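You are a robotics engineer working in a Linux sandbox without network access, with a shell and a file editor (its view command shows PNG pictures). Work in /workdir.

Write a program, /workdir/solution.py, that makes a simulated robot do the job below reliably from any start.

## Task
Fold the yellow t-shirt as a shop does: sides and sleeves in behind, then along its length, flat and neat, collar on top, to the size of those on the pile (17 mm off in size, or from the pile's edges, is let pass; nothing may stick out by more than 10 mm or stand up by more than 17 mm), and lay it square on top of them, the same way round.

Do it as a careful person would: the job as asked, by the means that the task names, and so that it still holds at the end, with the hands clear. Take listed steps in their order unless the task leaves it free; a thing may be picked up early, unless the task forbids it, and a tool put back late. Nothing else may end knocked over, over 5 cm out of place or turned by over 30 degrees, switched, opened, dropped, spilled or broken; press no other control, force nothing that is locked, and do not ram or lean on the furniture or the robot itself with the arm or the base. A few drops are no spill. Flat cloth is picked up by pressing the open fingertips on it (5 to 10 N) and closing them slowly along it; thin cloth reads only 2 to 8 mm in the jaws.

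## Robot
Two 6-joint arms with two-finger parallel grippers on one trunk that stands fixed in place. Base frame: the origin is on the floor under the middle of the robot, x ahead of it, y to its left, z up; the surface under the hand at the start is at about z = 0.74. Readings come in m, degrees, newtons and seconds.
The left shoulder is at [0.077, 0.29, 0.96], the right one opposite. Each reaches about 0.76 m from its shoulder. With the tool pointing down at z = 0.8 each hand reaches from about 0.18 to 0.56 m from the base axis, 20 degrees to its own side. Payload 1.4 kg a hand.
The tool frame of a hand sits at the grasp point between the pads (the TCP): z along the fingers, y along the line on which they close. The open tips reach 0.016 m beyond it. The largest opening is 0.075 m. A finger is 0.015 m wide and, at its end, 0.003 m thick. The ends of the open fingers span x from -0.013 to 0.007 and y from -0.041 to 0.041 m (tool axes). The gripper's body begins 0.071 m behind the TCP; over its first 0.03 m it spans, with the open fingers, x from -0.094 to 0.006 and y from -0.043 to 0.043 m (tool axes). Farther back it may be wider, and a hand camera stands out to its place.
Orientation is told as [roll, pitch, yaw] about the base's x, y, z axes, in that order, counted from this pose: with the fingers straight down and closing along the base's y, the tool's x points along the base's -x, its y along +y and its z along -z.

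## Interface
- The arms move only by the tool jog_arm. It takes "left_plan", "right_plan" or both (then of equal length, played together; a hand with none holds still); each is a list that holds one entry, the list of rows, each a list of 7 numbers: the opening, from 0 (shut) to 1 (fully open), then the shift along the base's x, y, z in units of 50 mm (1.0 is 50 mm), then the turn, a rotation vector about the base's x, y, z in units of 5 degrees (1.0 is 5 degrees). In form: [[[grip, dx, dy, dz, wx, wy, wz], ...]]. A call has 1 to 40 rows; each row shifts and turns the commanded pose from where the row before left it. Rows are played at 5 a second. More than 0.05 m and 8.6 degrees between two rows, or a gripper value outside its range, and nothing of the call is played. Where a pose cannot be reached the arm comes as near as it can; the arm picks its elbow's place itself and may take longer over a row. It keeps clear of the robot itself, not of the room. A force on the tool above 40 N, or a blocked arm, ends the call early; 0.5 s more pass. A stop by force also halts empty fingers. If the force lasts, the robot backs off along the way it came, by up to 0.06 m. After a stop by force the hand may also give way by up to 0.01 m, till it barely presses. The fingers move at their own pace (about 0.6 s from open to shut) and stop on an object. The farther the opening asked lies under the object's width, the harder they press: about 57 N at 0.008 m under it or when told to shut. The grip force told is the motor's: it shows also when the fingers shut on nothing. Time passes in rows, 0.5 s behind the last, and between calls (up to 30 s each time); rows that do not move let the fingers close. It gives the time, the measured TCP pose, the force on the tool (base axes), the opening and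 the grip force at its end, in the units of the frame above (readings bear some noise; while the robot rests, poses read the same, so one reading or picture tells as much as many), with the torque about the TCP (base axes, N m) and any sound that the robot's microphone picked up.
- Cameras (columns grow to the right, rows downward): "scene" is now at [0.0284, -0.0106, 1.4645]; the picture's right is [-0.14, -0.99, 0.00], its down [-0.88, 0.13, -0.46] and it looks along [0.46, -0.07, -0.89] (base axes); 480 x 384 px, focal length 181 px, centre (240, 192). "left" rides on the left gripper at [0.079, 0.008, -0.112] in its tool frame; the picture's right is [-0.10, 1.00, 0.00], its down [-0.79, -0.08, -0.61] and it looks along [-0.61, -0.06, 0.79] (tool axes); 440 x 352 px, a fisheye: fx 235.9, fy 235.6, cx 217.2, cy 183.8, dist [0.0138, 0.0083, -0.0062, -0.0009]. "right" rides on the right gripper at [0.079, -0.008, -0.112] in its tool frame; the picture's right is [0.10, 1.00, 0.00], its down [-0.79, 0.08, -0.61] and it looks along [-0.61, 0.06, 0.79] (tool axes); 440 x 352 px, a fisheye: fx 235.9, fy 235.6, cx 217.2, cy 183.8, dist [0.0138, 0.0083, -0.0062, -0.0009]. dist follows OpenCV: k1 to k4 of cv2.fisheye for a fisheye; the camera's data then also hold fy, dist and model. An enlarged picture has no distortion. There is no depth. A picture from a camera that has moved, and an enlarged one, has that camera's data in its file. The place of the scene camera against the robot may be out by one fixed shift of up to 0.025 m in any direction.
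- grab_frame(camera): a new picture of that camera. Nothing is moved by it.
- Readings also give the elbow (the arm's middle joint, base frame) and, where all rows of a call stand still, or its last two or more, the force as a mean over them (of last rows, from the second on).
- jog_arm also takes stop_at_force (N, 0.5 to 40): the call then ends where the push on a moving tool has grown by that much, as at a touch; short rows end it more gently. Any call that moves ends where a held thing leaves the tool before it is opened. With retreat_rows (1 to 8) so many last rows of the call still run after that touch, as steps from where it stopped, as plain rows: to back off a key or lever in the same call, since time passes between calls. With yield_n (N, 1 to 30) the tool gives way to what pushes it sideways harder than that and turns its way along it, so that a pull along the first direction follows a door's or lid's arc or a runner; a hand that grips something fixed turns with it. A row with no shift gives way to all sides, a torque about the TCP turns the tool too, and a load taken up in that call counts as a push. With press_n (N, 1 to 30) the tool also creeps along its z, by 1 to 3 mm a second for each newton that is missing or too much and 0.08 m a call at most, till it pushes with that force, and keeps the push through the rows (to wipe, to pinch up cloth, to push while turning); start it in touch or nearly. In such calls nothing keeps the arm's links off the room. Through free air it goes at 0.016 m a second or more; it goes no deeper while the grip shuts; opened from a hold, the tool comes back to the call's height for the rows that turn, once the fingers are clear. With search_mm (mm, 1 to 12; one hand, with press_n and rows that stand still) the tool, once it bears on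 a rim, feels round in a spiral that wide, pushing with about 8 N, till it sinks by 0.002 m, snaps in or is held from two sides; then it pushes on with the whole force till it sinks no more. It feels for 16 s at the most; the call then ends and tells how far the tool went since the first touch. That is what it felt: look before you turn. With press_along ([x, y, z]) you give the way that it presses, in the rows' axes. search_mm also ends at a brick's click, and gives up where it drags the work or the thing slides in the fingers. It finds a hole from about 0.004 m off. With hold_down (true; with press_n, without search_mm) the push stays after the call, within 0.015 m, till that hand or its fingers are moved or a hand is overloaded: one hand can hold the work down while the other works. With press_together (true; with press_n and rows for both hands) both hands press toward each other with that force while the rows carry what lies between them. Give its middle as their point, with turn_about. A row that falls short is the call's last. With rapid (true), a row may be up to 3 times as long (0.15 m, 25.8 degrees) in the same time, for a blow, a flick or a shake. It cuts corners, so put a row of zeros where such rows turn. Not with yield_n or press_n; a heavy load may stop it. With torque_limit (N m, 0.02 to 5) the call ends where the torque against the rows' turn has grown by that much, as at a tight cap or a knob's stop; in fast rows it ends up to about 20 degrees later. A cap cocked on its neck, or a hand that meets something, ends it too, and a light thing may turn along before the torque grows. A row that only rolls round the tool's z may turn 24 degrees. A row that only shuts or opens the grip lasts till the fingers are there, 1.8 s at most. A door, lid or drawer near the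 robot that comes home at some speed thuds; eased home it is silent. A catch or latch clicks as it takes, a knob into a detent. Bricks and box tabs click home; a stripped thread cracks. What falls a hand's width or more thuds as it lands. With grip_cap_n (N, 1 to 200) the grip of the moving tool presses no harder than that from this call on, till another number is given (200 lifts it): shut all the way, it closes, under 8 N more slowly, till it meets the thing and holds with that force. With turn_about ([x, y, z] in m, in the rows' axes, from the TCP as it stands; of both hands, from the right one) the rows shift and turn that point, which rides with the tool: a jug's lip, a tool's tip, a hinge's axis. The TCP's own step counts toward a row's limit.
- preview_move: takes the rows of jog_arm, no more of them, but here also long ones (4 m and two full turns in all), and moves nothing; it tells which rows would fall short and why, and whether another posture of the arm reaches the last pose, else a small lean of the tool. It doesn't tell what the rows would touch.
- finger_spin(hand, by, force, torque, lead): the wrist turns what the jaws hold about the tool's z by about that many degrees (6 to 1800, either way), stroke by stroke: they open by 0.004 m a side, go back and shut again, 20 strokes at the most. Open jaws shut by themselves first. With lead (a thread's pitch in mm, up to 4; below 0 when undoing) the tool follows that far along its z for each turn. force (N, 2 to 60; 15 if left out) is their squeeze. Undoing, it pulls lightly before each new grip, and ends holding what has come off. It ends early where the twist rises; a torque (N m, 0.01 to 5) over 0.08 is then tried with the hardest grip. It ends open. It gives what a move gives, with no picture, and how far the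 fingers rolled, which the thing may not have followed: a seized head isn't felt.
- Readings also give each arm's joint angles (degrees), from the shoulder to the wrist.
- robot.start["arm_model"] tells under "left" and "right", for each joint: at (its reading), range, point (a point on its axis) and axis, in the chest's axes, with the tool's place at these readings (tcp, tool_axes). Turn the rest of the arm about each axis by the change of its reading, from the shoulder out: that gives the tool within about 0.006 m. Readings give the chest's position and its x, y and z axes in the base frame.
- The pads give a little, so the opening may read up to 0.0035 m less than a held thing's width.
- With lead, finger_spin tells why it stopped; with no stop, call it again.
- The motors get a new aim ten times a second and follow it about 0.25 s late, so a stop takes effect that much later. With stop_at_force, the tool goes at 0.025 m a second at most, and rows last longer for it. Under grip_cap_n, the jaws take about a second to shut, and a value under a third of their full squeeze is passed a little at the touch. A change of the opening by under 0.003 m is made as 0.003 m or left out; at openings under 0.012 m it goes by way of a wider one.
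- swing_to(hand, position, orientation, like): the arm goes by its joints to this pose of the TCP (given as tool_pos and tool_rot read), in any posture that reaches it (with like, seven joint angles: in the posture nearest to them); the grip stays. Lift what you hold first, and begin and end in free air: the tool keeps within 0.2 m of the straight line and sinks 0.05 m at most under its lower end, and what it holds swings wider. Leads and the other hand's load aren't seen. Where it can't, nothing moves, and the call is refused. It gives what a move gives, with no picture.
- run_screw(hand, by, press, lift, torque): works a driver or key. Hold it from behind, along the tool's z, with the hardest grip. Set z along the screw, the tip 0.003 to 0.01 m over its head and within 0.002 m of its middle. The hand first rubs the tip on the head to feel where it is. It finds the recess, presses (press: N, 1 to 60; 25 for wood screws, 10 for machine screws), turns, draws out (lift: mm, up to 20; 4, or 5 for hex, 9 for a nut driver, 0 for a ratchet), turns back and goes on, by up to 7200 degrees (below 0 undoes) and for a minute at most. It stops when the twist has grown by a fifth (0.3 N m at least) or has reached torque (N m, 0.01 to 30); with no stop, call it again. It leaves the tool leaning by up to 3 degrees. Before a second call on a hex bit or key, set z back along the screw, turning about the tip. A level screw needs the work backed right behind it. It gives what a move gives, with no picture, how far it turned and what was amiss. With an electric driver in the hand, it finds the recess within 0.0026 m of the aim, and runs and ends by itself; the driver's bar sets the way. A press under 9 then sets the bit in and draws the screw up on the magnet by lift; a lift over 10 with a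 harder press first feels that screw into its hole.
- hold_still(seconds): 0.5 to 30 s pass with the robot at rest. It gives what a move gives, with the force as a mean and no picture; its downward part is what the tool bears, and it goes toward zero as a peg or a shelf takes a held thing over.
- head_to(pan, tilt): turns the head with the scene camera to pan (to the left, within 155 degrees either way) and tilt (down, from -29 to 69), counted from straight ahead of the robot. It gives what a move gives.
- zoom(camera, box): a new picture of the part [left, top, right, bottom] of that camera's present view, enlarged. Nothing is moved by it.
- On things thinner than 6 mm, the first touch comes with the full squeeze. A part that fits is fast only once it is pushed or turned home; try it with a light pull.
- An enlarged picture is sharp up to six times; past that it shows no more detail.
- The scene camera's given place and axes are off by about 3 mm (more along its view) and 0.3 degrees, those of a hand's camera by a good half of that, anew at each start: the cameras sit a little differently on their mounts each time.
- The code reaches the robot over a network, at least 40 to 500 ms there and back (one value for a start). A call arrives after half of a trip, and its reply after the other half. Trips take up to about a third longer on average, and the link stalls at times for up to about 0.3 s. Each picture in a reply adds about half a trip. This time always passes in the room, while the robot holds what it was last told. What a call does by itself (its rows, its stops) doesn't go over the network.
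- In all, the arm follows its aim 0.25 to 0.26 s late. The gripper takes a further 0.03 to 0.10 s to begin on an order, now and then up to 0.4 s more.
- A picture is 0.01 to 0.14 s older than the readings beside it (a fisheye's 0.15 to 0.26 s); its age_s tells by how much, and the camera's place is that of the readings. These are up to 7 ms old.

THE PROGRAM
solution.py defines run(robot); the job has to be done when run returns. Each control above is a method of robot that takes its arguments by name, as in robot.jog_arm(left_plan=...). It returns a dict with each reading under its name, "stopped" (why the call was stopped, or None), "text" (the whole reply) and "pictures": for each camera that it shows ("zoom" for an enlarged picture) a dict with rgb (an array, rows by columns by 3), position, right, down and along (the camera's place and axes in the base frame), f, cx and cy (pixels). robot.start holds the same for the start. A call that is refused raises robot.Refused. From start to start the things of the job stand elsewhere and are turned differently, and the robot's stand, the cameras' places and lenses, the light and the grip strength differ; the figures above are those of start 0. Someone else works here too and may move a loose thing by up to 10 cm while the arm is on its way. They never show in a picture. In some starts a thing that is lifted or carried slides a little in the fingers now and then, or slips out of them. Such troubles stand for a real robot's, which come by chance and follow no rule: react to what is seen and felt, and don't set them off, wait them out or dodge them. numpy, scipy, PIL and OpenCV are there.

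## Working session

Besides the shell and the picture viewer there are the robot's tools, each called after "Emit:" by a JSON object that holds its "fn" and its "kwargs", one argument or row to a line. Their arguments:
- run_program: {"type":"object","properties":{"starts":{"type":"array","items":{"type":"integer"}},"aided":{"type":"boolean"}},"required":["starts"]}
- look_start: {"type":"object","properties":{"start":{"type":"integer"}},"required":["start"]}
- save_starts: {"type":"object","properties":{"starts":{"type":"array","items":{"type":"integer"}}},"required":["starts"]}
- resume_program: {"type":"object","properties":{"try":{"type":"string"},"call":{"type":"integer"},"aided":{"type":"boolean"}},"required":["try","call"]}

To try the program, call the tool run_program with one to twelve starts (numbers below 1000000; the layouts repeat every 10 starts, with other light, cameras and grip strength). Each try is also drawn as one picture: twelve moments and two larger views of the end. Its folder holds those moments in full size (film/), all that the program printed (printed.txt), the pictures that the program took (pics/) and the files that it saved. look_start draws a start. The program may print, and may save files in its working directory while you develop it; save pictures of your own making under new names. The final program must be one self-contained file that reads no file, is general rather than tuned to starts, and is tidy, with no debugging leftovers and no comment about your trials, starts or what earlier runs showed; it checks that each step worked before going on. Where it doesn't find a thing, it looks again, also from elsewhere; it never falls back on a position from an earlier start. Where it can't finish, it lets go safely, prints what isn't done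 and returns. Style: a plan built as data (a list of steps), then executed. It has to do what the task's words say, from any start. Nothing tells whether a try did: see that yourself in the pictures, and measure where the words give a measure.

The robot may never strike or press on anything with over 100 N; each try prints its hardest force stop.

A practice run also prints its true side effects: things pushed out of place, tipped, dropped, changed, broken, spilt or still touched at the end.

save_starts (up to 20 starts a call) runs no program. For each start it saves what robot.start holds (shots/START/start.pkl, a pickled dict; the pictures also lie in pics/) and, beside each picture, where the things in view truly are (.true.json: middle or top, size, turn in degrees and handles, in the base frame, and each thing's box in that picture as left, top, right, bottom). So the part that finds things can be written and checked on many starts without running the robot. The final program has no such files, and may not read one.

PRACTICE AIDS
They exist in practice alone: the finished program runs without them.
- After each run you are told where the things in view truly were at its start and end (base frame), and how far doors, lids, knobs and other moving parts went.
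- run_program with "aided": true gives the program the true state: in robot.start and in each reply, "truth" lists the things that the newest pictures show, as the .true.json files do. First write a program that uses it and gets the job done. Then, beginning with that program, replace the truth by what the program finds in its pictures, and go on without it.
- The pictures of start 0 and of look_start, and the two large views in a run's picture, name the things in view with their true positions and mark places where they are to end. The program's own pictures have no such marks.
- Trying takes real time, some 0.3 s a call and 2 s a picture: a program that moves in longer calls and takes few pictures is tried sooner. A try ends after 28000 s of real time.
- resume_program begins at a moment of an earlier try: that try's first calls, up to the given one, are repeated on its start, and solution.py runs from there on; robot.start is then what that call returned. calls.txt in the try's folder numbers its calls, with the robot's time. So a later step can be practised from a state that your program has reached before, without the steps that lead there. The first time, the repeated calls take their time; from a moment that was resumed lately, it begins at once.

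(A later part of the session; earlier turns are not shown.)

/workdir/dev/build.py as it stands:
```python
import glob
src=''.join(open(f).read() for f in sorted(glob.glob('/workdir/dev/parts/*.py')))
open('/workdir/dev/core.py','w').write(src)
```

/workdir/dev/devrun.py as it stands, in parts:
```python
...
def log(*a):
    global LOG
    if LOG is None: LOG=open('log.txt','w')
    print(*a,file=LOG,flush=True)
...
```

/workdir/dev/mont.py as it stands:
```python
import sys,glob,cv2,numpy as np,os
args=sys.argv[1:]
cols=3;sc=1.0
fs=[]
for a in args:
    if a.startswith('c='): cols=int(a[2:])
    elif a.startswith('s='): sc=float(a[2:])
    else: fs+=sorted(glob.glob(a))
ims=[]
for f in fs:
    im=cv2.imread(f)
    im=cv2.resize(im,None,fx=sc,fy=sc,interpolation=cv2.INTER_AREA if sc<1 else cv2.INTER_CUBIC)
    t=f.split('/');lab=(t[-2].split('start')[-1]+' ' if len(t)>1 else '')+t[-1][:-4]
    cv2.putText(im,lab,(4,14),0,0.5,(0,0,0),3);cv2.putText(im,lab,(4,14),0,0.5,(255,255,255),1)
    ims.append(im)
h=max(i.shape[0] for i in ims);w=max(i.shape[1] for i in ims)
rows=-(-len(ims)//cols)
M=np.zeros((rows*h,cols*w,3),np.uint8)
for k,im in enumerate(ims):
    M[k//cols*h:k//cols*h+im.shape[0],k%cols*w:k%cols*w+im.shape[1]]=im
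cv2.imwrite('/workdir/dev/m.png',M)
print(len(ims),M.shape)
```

Emit:
{"fn": "run_program", "kwargs": {
  "starts": [4,104,204,304,404,504],
  "aided": true
}}

```text
start 4: the program ran to its end; ended at 42 s after 28 calls; force stops 0; side effects: none; picture: runs/012_start4/film.png
truly, at the start (base frame, m): yellow t-shirt middle [0.497, 0.01, 0.742], its own corners (two of the hem, then the upper outer ends) [[0.29, -0.186, 0.742], [0.245, 0.144, 0.742], [0.577, 0.275, 0.743], [0.645, -0.225, 0.743]], the middle of its top edge [0.698, 0.037, 0.742], 100% lying open; folded green t-shirt middle [0.469, -0.4, 0.78], turned -98.0 degrees; folded blue t-shirt middle [0.479, -0.404, 0.759], turned -100.0 degrees
truly, at the end (base frame, m): yellow t-shirt middle [0.492, 0.073, 0.745], its own corners (two of the hem, then the upper outer ends) [[0.629, -0.159, 0.742], [0.449, -0.151, 0.756], [0.431, 0.197, 0.754], [0.714, 0.188, 0.742]], the middle of its top edge [0.461, 0.273, 0.742], 80% lying open; folded green t-shirt middle [0.469, -0.4, 0.78], turned -98.0 degrees; folded blue t-shirt middle [0.479, -0.404, 0.759], turned -100.0 degrees; linen board middle [0.475, -0.396, 0.744], turned -99.0 degrees

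start 104: the program ran to its end; ended at 42 s after 28 calls; force stops 0; side effects: none; picture: runs/012_start104/film.png
truly, at the start (base frame, m): yellow t-shirt middle [0.497, 0.01, 0.742], its own corners (two of the hem, then the upper outer ends) [[0.29, -0.186, 0.742], [0.245, 0.144, 0.742], [0.577, 0.275, 0.743], [0.645, -0.225, 0.743]], the middle of its top edge [0.698, 0.037, 0.742], 100% lying open; folded green t-shirt middle [0.469, -0.4, 0.78], turned -98.0 degrees; folded blue t-shirt middle [0.479, -0.404, 0.759], turned -100.0 degrees; linen board middle [0.475, -0.396, 0.744], turned -99.0 degrees
truly, at the end (base frame, m): yellow t-shirt middle [0.477, 0.08, 0.745], its own corners (two of the hem, then the upper outer ends) [[0.631, -0.143, 0.742], [0.373, -0.157, 0.747], [0.413, 0.193, 0.754], [0.697, 0.208, 0.742]], the middle of its top edge [0.439, 0.279, 0.742], 83% lying open; folded green t-shirt middle [0.469, -0.4, 0.78], turned -98.0 degrees; folded blue t-shirt middle [0.479, -0.404, 0.759], turned -100.0 degrees; linen board middle [0.475, -0.396, 0.744], turned -99.0 degrees

start 204: the program ran to its end; ended at 38 s after 28 calls; force stops 0; side effects: none; picture: runs/012_start204/film.png
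truly, at the start (base frame, m): yellow t-shirt middle [0.497, 0.01, 0.742], its own corners (two of the hem, then the upper outer ends) [[0.29, -0.186, 0.742], [0.245, 0.144, 0.742], [0.577, 0.275, 0.743], [0.645, -0.225, 0.743]], the middle of its top edge [0.698, 0.037, 0.742], 100% lying open; folded green t-shirt middle [0.469, -0.4, 0.78], turned -98.0 degrees
truly, at the end (base frame, m): yellow t-shirt middle [0.47, 0.075, 0.745], its own corners (two of the hem, then the upper outer ends) [[0.629, -0.148, 0.742], [0.297, -0.138, 0.742], [0.38, 0.197, 0.768], [0.691, 0.205, 0.742]], the middle of its top edge [0.434, 0.273, 0.742], 85% lying open; folded green t-shirt middle [0.469, -0.4, 0.78], turned -98.0 degrees; folded blue t-shirt middle [0.479, -0.404, 0.759], turned -100.0 degrees; linen board middle [0.475, -0.396, 0.744], turned -99.0 degrees

start 304: the program ran to its end; ended at 42 s after 28 calls; force stops 0; side effects: none; picture: runs/012_start304/film.png
truly, at the start (base frame, m): yellow t-shirt middle [0.497, 0.01, 0.742], its own corners (two of the hem, then the upper outer ends) [[0.29, -0.186, 0.742], [0.245, 0.144, 0.742], [0.577, 0.275, 0.743], [0.645, -0.225, 0.743]], the middle of its top edge [0.698, 0.037, 0.742], 100% lying open; folded green t-shirt middle [0.469, -0.4, 0.78], turned -98.0 degrees; folded blue t-shirt middle [0.479, -0.404, 0.759], turned -100.0 degrees; linen board middle [0.475, -0.396, 0.744], turned -99.0 degrees
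truly, at the end (base frame, m): yellow t-shirt middle [0.491, 0.075, 0.745], its own corners (two of the hem, then the upper outer ends) [[0.643, -0.147, 0.742], [0.45, -0.154, 0.758], [0.416, 0.208, 0.75], [0.706, 0.204, 0.742]], the middle of its top edge [0.449, 0.275, 0.742], 80% lying open; folded green t-shirt middle [0.469, -0.4, 0.78], turned -98.0 degrees; folded blue t-shirt middle [0.479, -0.404, 0.759], turned -100.0 degrees; linen board middle [0.475, -0.396, 0.744], turned -99.0 degrees

start 404: the program ran to its end; ended at 39 s after 28 calls; force stops 0; side effects: none; picture: runs/012_start404/film.png
truly, at the start (base frame, m): yellow t-shirt middle [0.497, 0.01, 0.742], its own corners (two of the hem, then the upper outer ends) [[0.29, -0.186, 0.742], [0.245, 0.144, 0.742], [0.577, 0.275, 0.743], [0.645, -0.225, 0.743]], the middle of its top edge [0.698, 0.037, 0.742], 100% lying open; folded green t-shirt middle [0.469, -0.4, 0.78], turned -98.0 degrees; folded blue t-shirt middle [0.479, -0.404, 0.759], turned -100.0 degrees; linen board middle [0.475, -0.396, 0.744], turned -99.0 degrees
truly, at the end (base frame, m): yellow t-shirt middle [0.468, 0.072, 0.744], its own corners (two of the hem, then the upper outer ends) [[0.62, -0.162, 0.742], [0.397, -0.146, 0.755], [0.232, 0.166, 0.741], [0.714, 0.183, 0.742]], the middle of its top edge [0.463, 0.275, 0.742], 93% lying open; folded green t-shirt middle [0.469, -0.4, 0.78], turned -98.0 degrees; folded blue t-shirt middle [0.479, -0.404, 0.759], turned -100.0 degrees; linen board middle [0.475, -0.396, 0.744], turned -99.0 degrees

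start 504: the program ran to its end; ended at 41 s after 28 calls; force stops 0; side effects: none; picture: runs/012_start504/film.png
truly, at the start (base frame, m): yellow t-shirt middle [0.497, 0.01, 0.742], its own corners (two of the hem, then the upper outer ends) [[0.29, -0.186, 0.742], [0.245, 0.144, 0.742], [0.577, 0.275, 0.743], [0.645, -0.225, 0.743]], the middle of its top edge [0.698, 0.037, 0.742], 100% lying open; folded green t-shirt middle [0.469, -0.4, 0.78], turned -98.0 degrees; folded blue t-shirt middle [0.479, -0.404, 0.759], turned -100.0 degrees; linen board middle [0.475, -0.396, 0.744], turned -99.0 degrees
truly, at the end (base frame, m): yellow t-shirt middle [0.494, 0.067, 0.744], its own corners (two of the hem, then the upper outer ends) [[0.61, -0.169, 0.742], [0.418, -0.157, 0.759], [0.508, 0.159, 0.765], [0.717, 0.17, 0.742]], the middle of its top edge [0.469, 0.271, 0.742], 77% lying open; folded green t-shirt middle [0.469, -0.4, 0.78], turned -98.0 degrees; folded blue t-shirt middle [0.479, -0.404, 0.759], turned -100.0 degrees; linen board middle [0.475, -0.396, 0.744], turned -99.0 degrees
```

```bash
cd /workdir; for d in runs/012_start{4,104,204,304,404,504}; do echo $d; grep -v 'hover\|slide\|let_go\|state\|##\|hem_inset' $d/log.txt | tail -n +5 | cut -c1-170; done; python dev/mont.py 'runs/012_start4/s2[ab]*.png' 'runs/012_start[1-5]04/s2[ab]*.png' c=4 s=0.7
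```

```text
runs/012_start4
   15 shirt c=[468.2  78.3] h=90.5 ax=90.5  W=333 L=452 res=2.0 out=2.7 in=-6.0 top 0.747
   17 sight r True [1.  2.5] innov [ 1.6 -5.4 -2.6 -0.5  0.4 -0.5] sd [1.2 1.3 2.9 1.4 0.9 0.5]
   18 sight l True [1.  1.2] innov [ 1.9  2.1  1.8  0.3 -0.6  0.2] sd [1.5 1.3 1.5 0.7 0.8 0.5]
   19 pinch      t=30 w=135 l p=[283 213 742] o=[-90   0   0] err=[-7.6  1.7  2.6] F=[-4.8  0.6 10.8] op=2.5 gf=58
   19 pinch      t=30 w=135 r p=[ 333 -124  742] o=[90  0  0] err=[-8.3 -1.7 -2.1] F=[-5.2 -2.4  6.5] op=2.9 gf=58
   22 fold_side  t=34 w=210 l p=[443 216 758] o=[-90   0 -40] err=[ 1.5 -0.6 -0.6] F=[-9.7  2.3  1.9] op=2.5 gf=58
   22 fold_side  t=34 w=210 r p=[ 418 -125  754] o=[90  0 40] err=[ 4.4  2.4 -0.7] F=[6.2 3.8 0.9] op=2.7 gf=58
   28 shirt c=[456.7  78.5] h=90.5 ax=90.5 left=[81.6 93.4] W=254 L=452 res=1.1 out=2.3 in=-5.8 top 0.769
runs/012_start104
   15 shirt c=[472.   59.3] h=93.5 ax=93.5  W=333 L=452 res=1.6 out=3.7 in=-6.3 top 0.748
   17 sight r True [1.  2.4] innov [ 1.5 -5.6 -2.5 -0.5  0.7 -0.6] sd [1.4 1.3 2.7 1.5 1.  0.5]
   18 sight l True [1.  2.7] innov [ 5.7  1.2 -0.2  1.  -0.8  0.5] sd [1.5 1.4 1.6 0.8 0.9 0.5]
   19 pinch      t=30 w=129 l p=[280 184 742] o=[-87   0   0] err=[-6.9  3.  -0.6] F=[-3.5 -0.4  8. ] op=2.7 gf=58
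   19 pinch      t=30 w=129 r p=[ 340 -152  742] o=[93  0  0] err=[-7.  -3.8 -0.6] F=[-4.9 -1.   6.6] op=0.0 gf=25
no cloth?
   22 fold_side  t=33 w=182 l p=[441 197 758] o=[-87   0 -40] err=[ 2.3 -1.7 -0. ] F=[-12.7   2.7   2.1] op=2.7 gf=57
   22 fold_side  t=33 w=182 r p=[ 437 -150  754] o=[93  0 40] err=[ 0.1  0.5 -0. ] F=[-4.5 -1.5  1.6] op=0.0 gf=25
   28 shirt c=[460.3  58.5] h=93.1 ax=93.1 left=[111.   88.5] W=266 L=452 res=1.3 out=3.9 in=-5.4 top 0.769
runs/012_start204
   15 shirt c=[474.2  53. ] h=94.1 ax=94.1  W=333 L=452 res=2.0 out=3.6 in=-7.3 top 0.747
   17 sight r True [1. 5.] innov [-1.2 -8.2 -3.2 -0.5  1.4 -1.4] sd [1.9 1.3 2.7 1.4 0.9 0.6]
   18 sight l True [1.  3.7] innov [ 5.8  1.3  2.   1.1 -1.2  0.4] sd [1.5 1.3 1.4 0.8 0.9 0.5]
   19 pinch      t=27 w=126 l p=[292 184 742] o=[-86   0   0] err=[-9.3  1.6  2. ] F=[-5.  -1.1 12. ] op=2.8 gf=58
   19 pinch      t=27 w=126 r p=[ 342 -160  742] o=[94  0  0] err=[-9.6 -3.4 -1.5] F=[-5.9 -0.8  7.9] op=0.0 gf=45
no cloth?
   22 fold_side  t=31 w=165 l p=[427 196 758] o=[-86   0 -40] err=[ 1.5  0.2 -0. ] F=[-12.2   1.7   1.7] op=2.8 gf=58
   22 fold_side  t=31 w=165 r p=[ 446 -155  754] o=[94  0 40] err=[1.3 1.1 0.2] F=[-6.9 -1.4  1.3] op=0.0 gf=45
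   28 shirt c=[462.5  55. ] h=92.9 ax=92.9 left=[105.3  87.6] W=263 L=452 res=6.3 out=58.1 in=-10.6 top 0.771
runs/012_start304
   15 shirt c=[460.4  67.7] h=93.7 ax=93.7  W=333 L=452 res=1.9 out=4.7 in=-7.5 top 0.748
   17 sight r True [1.  0.5] innov [-1.9  1.3  0.9  0.3  0.3 -0.3] sd [1.1 1.2 2.8 1.3 1.  0.5]
   18 sight l True [1.  2.6] innov [ 4.3  2.6  0.6  0.9 -0.9  0.3] sd [1.5 1.4 1.5 0.7 0.9 0.5]
   19 pinch      t=27 w=123 l p=[268 192 742] o=[-86   0   0] err=[-5.3  2.9  1.7] F=[-4.8  0.9  9.2] op=2.1 gf=58
   19 pinch      t=27 w=123 r p=[ 340 -142  742] o=[94  0  0] err=[-7.2 -1.3  1.1] F=[-5.  -1.9  8. ] op=3.2 gf=58
   22 fold_side  t=31 w=166 l p=[431 205 758] o=[-86   0   0] err=[0.  1.2 1.9] F=[-7.4  0.9  1.6] op=1.8 gf=58
   22 fold_side  t=31 w=166 r p=[ 415 -138  754] o=[94  0  0] err=[-1.5  0.9  2.2] F=[-5.7 -2.6  2.2] op=3.2 gf=57
   28 shirt c=[450.   64.5] h=93.4 ax=93.4 left=[93.5 88.5] W=257 L=452 res=1.2 out=3.0 in=-7.1 top 0.768
runs/012_start404
   15 shirt c=[481.4  63.9] h=88.1 ax=88.1  W=333 L=452 res=2.3 out=2.8 in=-12.4 top 0.748
   17 sight r True [0.8 1.3] innov [-2.  -3.1 -2.5 -0.1  0.7 -0.5] sd [1.4 1.2 2.8 1.3 1.  0.6]
   18 sight l True [1.  2.4] innov [ 1.5  4.8  1.2  0.8 -0.6  0.8] sd [1.5 1.2 1.6 0.8 0.8 0.5]
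   19 pinch      t=28 w=125 l p=[294 209 742] o=[-92   0   0] err=[-6.8  1.7  0.2] F=[-3.6  0.7  7.2] op=0.0 gf=44
   19 pinch      t=28 w=125 r p=[ 345 -132  742] o=[88  0  0] err=[-7.2 -1.3 -1.8] F=[-4.1 -2.2  6.4] op=4.4 gf=16
no cloth?
   22 fold_side  t=31 w=182 l p=[472 205 758] o=[-92   0 -40] err=[-0.2 -1.6  0.8] F=[-16.2   3.3   1.9] op=0.0 gf=44
   22 fold_side  t=31 w=182 r p=[ 421 -136  754] o=[88  0 40] err=[-0.9  0.7  1.2] F=[-5.5 -1.1  0.5] op=4.1 gf=16
   28 shirt c=[477.8  59.3] h=90.9 ax=90.9 left=[ 58.7 288.4] W=346 L=452 res=8.3 out=27.6 in=-42.2 top 0.767
runs/012_start504
   15 shirt c=[483.8  67.4] h=84.1 ax=84.1  W=333 L=452 res=2.8 out=6.2 in=-16.0 top 0.748
   17 sight r True [1.  0.5] innov [-0.4 -1.4 -0.5 -0.1  0.5 -0.7] sd [2.1 1.4 2.8 1.3 0.9 0.5]
   18 sight l True [1.  1.7] innov [-1.7  5.1 -0.5  0.1  0.4  0.7] sd [1.5 1.1 2.6 1.  0.9 0.5]
   19 pinch      t=29 w=116 l p=[281 191 742] o=[-96   0   0] err=[-8.1  4.  -0.6] F=[-4.4  0.9  7.6] op=2.9 gf=59
   19 pinch      t=29 w=116 r p=[ 331 -131  742] o=[84  0  0] err=[-7.8 -0.9 -0.9] F=[-3.8 -1.4  8.3] op=2.9 gf=58
   22 fold_side  t=33 w=177 l p=[501 171 758] o=[-96   0 -40] err=[ 1.8 -0.2  1.2] F=[-5.9  2.3  1.8] op=2.7 gf=58
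   22 fold_side  t=33 w=177 r p=[ 417 -142  754] o=[84  0 40] err=[ 4.7  2.7 -2.9] F=[-5.1 -0.9  2.4] op=2.7 gf=58
   28 shirt c=[470.7  72.9] h=86.1 ax=86.1 left=[87.  74.5] W=247 L=452 res=1.4 out=2.9 in=-5.4 top 0.769
24 (1848, 1232, 3)
```

View /workdir/dev/m.png

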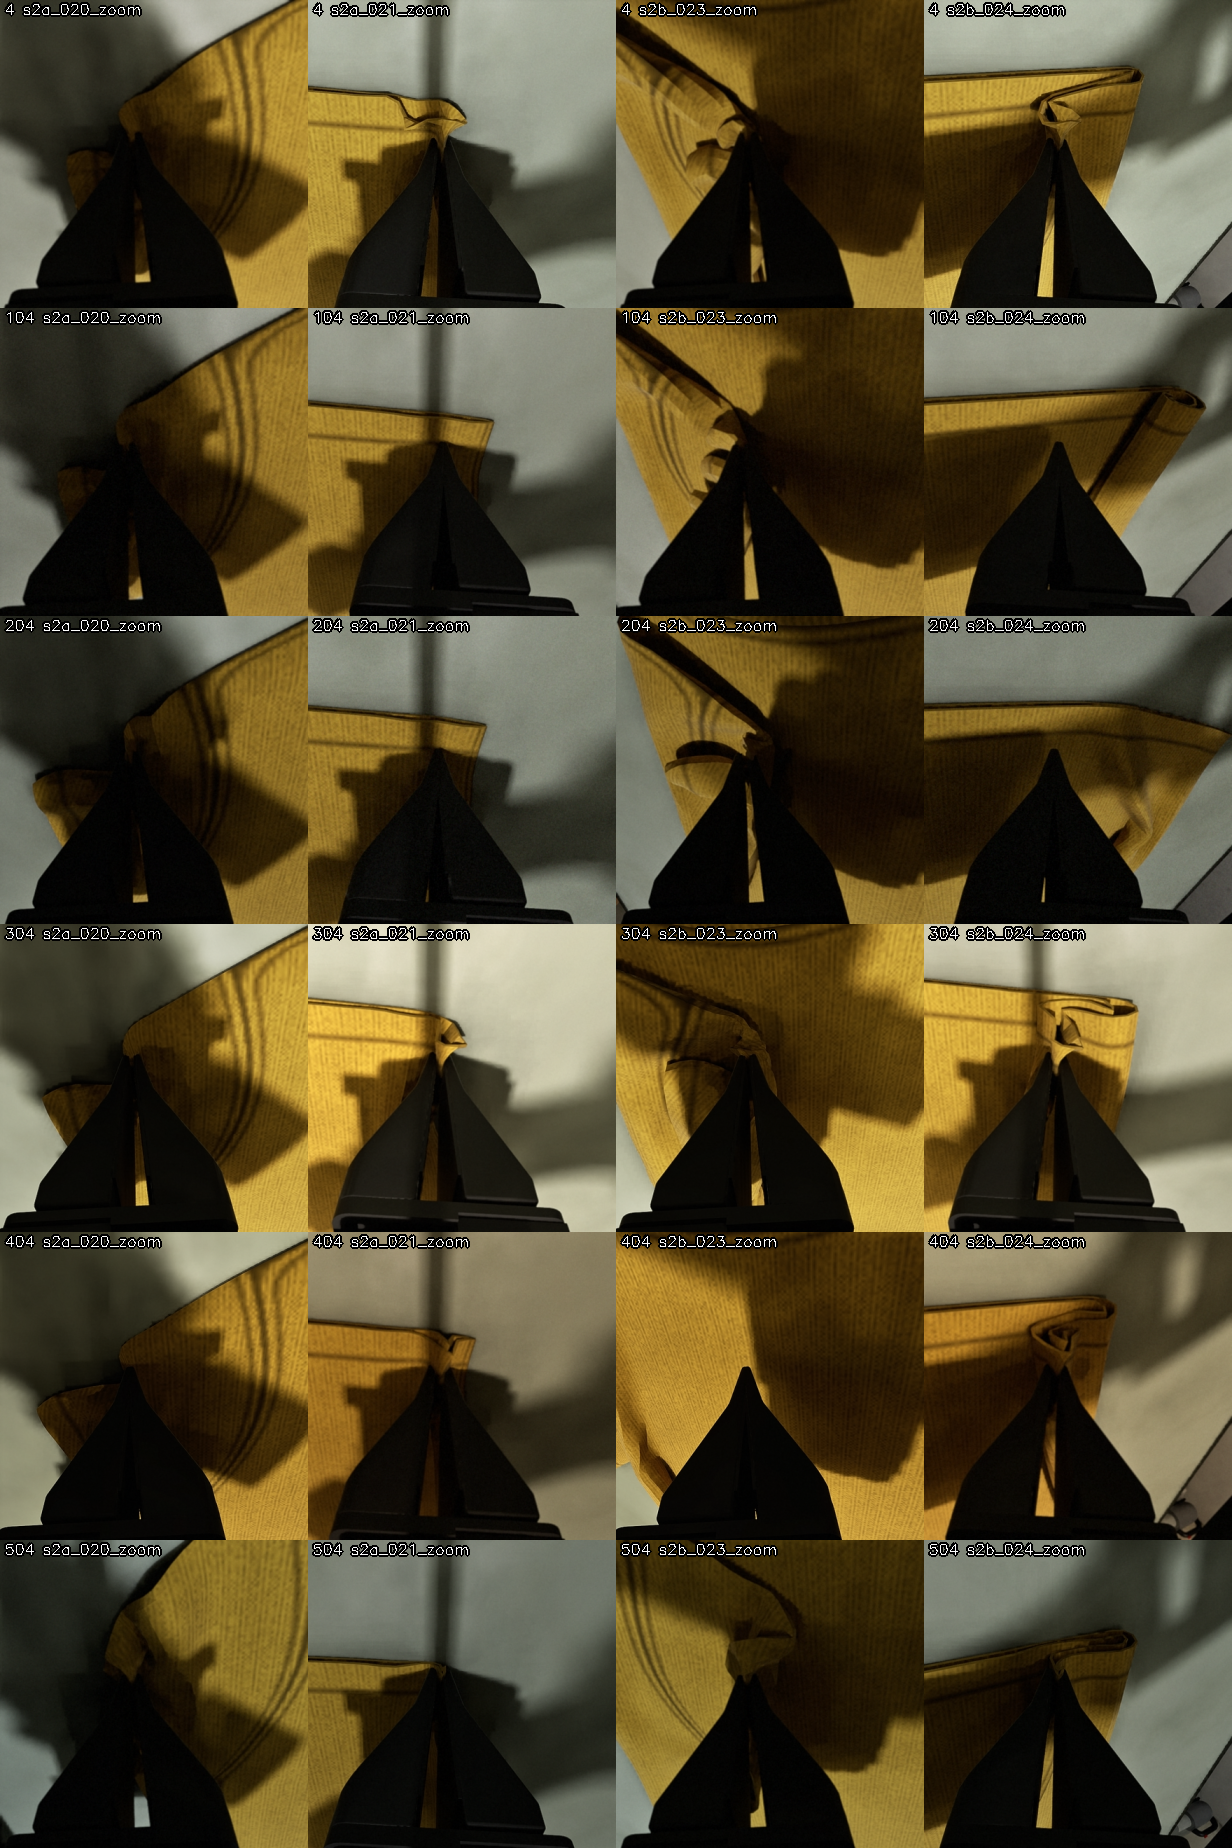

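```bash
cd /workdir; sed -i "s/r={'stopped':None}/r={'stopped':None,'text':''}/" dev/dry.py
python dev/fitview.py s=1.15 w=.52 h=.45 'runs/012_start4/state_2.pkl' 'runs/012_start[1-5]04/state_2.pkl'
```

```text
(1036, 1794, 3)
```

View /workdir/dev/m.png

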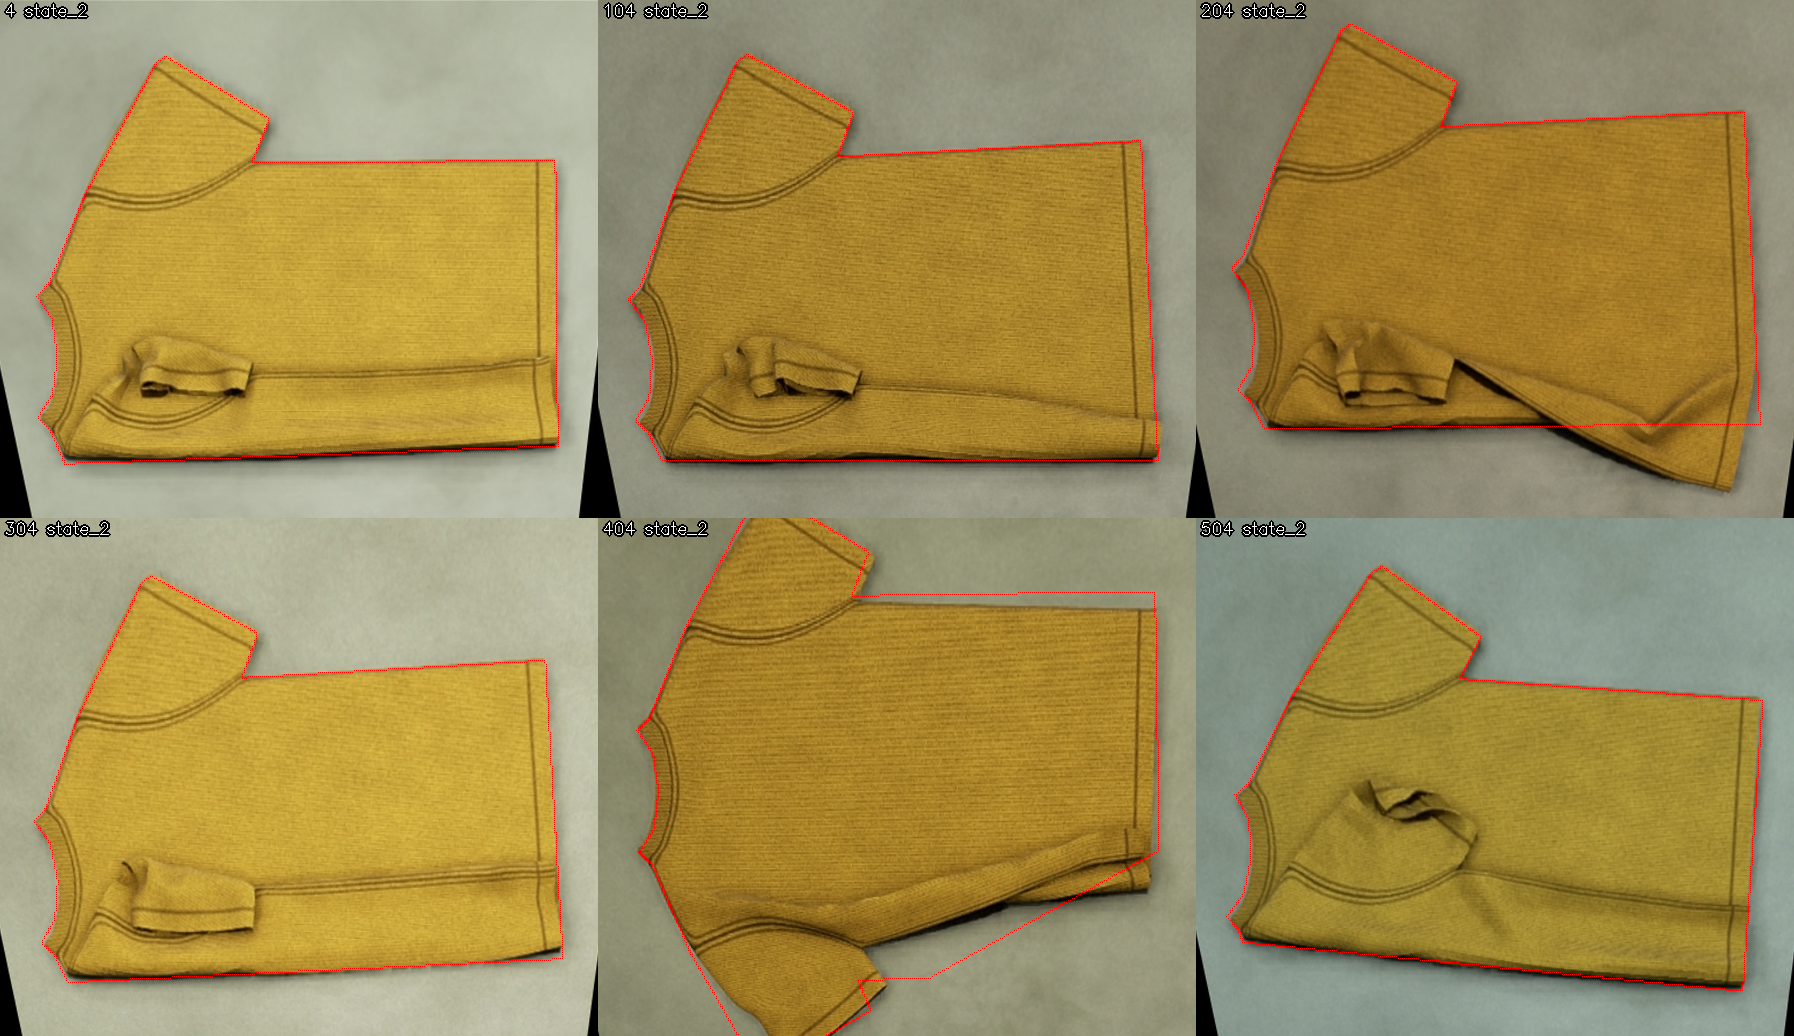

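```bash
cd /workdir && wc -l dev/parts/*.py && cat dev/parts/a_head.py dev/parts/b_arm.py
```

```text
   42 dev/parts/a_head.py
  147 dev/parts/b_arm.py
  182 dev/parts/c_see.py
   79 dev/parts/d_cal.py
   89 dev/parts/e_body.py
  184 dev/parts/f_job.py
  723 total
"""Fold the yellow t-shirt as a shop does and lay it square on the pile.

Lengths are in metres and angles in degrees, unless a name says otherwise. Headings count from
straight ahead to the left. On a shirt, u runs from the hem to the collar and v to the left of that.
"""
from dataclasses import dataclass, field, replace
from typing import Callable, NamedTuple

import cv2
import numpy as np
from scipy.ndimage import map_coordinates
from scipy.optimize import least_squares
from scipy.spatial.transform import Rotation

TABLE = 0.74
HANDS = {"left": 1, "right": -1}


class Trouble(Exception):
    """A step did not go as it should."""


def unit(heading):
    return np.array([np.cos(np.radians(heading)), np.sin(np.radians(heading))])


def heading_of(vector):
    return float(np.degrees(np.arctan2(vector[1], vector[0])))


def wrapped(angle):
    return (angle + 180) % 360 - 180


def turn(axis, radians):
    """Rotation matrix about the x, y or z axis."""
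    c, s = np.cos(radians), np.sin(radians)
    return np.array({"x": [[1, 0, 0], [0, c, -s], [0, s, c]],
                     "y": [[c, 0, s], [0, 1, 0], [-s, 0, c]],
                     "z": [[c, -s, 0], [s, c, 0], [0, 0, 1]]}[axis])


# ---------------------------------------------------------------------------------------------
# The arms

UPPER_ARM = 0.264
FOREARM = np.array([0.245, 0.0, 0.06])
WRIST = 0.074
TIP_TO_WRIST = np.array([0.044, 0.0, 0.1824])
TIP_TO_TCP = np.array([0.0, 0.0, 0.016])
EASY_STRETCH = 0.506                                    # shoulder to wrist, elbow still bent
EASY_WRIST = np.radians(-7)
JOINT_STIFFNESS = np.array([80, 80, 80, 10, 10, 10.0])  # N m per radian
JOINT_FRICTION = np.radians([0.2, 0.85, 0.55, 0.55, 0.55, 0.45])
FULL_GAP = 0.075


class Pose(NamedTuple):
    """The point between the fingertips, the hand's attitude, the jaw gap and the downward push.

    At yaw 0 the jaws close along y and the hand camera is on the robot's side. Pitch leans the
    wrist towards the camera, about the closing line; roll leans it along that line.
    """
    x: float
    y: float
    z: float
    yaw: float = 0.0
    pitch: float = 0.0
    roll: float = 0.0
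    gap: float = 0.0
    push: float = 0.0

    @property
    def xy(self):
        return np.array(self[:2])

    @property
    def attitude(self):
        yaw, pitch, roll = np.radians(self[3:6])
        return turn("z", yaw) @ turn("x", roll) @ turn("y", -pitch)

    def but(self, **changes):
        return self._replace(**changes)

    def moved(self, shift=(0, 0), up=0.0):
        return self._replace(x=self.x + shift[0], y=self.y + shift[1], z=self.z + up)

    def towards(self, other, part):
        return Pose(*(np.array(self) * (1 - part) + np.array(other) * part))


def between(start, end, count):
    """Poses at even steps from just after start to end."""
    return [start.towards(end, (k + 1) / count) for k in range(count)]


def arc(start, end, height, count):
    """Poses along half an ellipse from just after start to end."""
    angles = np.linspace(0, np.pi, count + 1)[1:]
    return [start.towards(end, (1 - np.cos(a)) / 2).moved(up=height * np.sin(a)) for a in angles]


class Arm:
    """Kinematics of one arm, and the pose that it was last told to take."""

    def __init__(self, name, readings):
        self.name, self.sign = name, HANDS[name]
        self.shoulder = np.array([0.06, 0.3 * self.sign, 0.96])
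        self.origin = np.zeros(2)           # the robot's origin as the scene camera sees it
        self.joint_error = np.zeros(6)      # true joint angles less their readings
        self.leftover = np.zeros(6)         # the tip's shift and turn that these two do not explain
        self.restart(readings)

    @property
    def offset(self):
        return np.r_[self.origin, 0] + self.leftover[:3]

    def forward(self, q):
        """Tip, attitude and Jacobian (shift, then turn) at the joint angles q."""
        a = turn("z", q[0])
        b = a @ turn("y", q[1])
        c = b @ turn("y", q[2])
        d = c @ turn("y", q[3])
        e = d @ turn("x", q[4])
        attitude = e @ turn("z", q[5])
        points = self.shoulder + np.cumsum(
            [np.zeros(3), 0.02 * a[:, 0], UPPER_ARM * b[:, 2], c @ FOREARM, -WRIST * d[:, 2], np.zeros(3)], axis=0)
        axes = np.array([a[:, 2], a[:, 1], a[:, 1], a[:, 1], d[:, 0], e[:, 2]])
        tip = points[-1] - attitude @ TIP_TO_WRIST
        return tip, attitude, np.vstack([np.cross(axes, tip - points).T, axes.T])

    def inverse(self, tip, attitude):
        """Joint angles for a pose, and how far the arm has to stretch for it."""
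        wrist = tip + attitude @ TIP_TO_WRIST - self.shoulder
        swing = np.arctan2(wrist[1], wrist[0])
        m = turn("z", -swing) @ attitude
        pitch = np.arctan2(m[0, 2], m[2, 2])
        out = np.hypot(wrist[0], wrist[1]) - 0.02 + WRIST * np.sin(pitch)
        up = wrist[2] + WRIST * np.cos(pitch)
        stretch, fore = np.hypot(out, up), np.linalg.norm(FOREARM)
        bend = np.arccos(np.clip((stretch ** 2 - UPPER_ARM ** 2 - fore ** 2) / (2 * UPPER_ARM * fore), -1, 1))
        shoulder = np.arctan2(out, up) - np.arctan2(fore * np.sin(bend), UPPER_ARM + fore * np.cos(bend))
        elbow = bend - np.arctan2(FOREARM[0], FOREARM[2])
        q = [swing, shoulder, elbow, pitch - shoulder - elbow, -np.arcsin(m[1, 2]), np.arctan2(m[1, 0], m[1, 1])]
        return np.array(q), stretch

    def reach(self, tip, attitude):
        """Joint angles for a pose; the fingers lean outwards as far as it takes to reach it."""
        swing = turn("z", np.arctan2(*(tip - self.shoulder)[1::-1]))
        for lean in np.radians(np.arange(0, 80, 0.5)):
            q, stretch = self.inverse(tip, swing @ turn("y", -lean) @ swing.T @ attitude)
            if stretch <= EASY_STRETCH and q[3] <= EASY_WRIST:
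                return q
        raise Trouble(f"the {self.name} hand cannot reach {np.round(tip, 2)}")

    def read(self, readings):
        """Tip and attitude as the motors tell them."""
        attitude = Rotation.from_euler("xyz", readings[self.name + "_tool_rot"], degrees=True).as_matrix()
        return np.array(readings[self.name + "_tool_pos"]) - attitude @ TIP_TO_TCP, attitude

    def tip(self, readings):
        """Where the tip truly is, as far as its errors are known."""
        q, _ = self.inverse(*self.read(readings))
        return self.forward(q + self.joint_error)[0] + self.offset

    def restart(self, readings):
        """Take the measured pose as the commanded one, as the robot does after a stop."""
        tip, attitude = self.read(readings)
        self.told = tip + attitude @ TIP_TO_TCP, attitude
        self.q, self.slip = self.inverse(tip, attitude)[0], np.zeros(6)
        yaw, roll, pitch = Rotation.from_matrix(attitude).as_euler("ZXY", degrees=True)
        shut = readings[self.name + "_grasp_force"] > 5
        self.pose = Pose(*self.tip(readings), yaw, -pitch, roll, 0.0 if shut else readings[self.name + "_opening"])

    def row(self, pose):
        """The jog row to a pose. It aims beyond it by what the soft joints give under friction and push."""
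        unturn = Rotation.from_rotvec(-self.leftover[3:]).as_matrix()
        q = self.reach(np.array(pose[:3]) - self.offset, unturn @ pose.attitude) - self.joint_error
        self.slip = np.clip(self.slip + (q - self.q) / np.radians(0.4), -1, 1)
        self.q, self.pose = q, pose
        give = -pose.push * self.forward(q)[2][2] / JOINT_STIFFNESS
        tip, attitude, _ = self.forward(q + JOINT_FRICTION * self.slip + give)
        tcp = tip + attitude @ TIP_TO_TCP
        spin = Rotation.from_matrix(attitude @ self.told[1].T).as_rotvec(degrees=True)
        row = np.r_[np.clip(pose.gap / FULL_GAP, 0, 1), (tcp - self.told[0]) / 0.05, spin / 5]
        self.told = tcp, attitude
        return row
```

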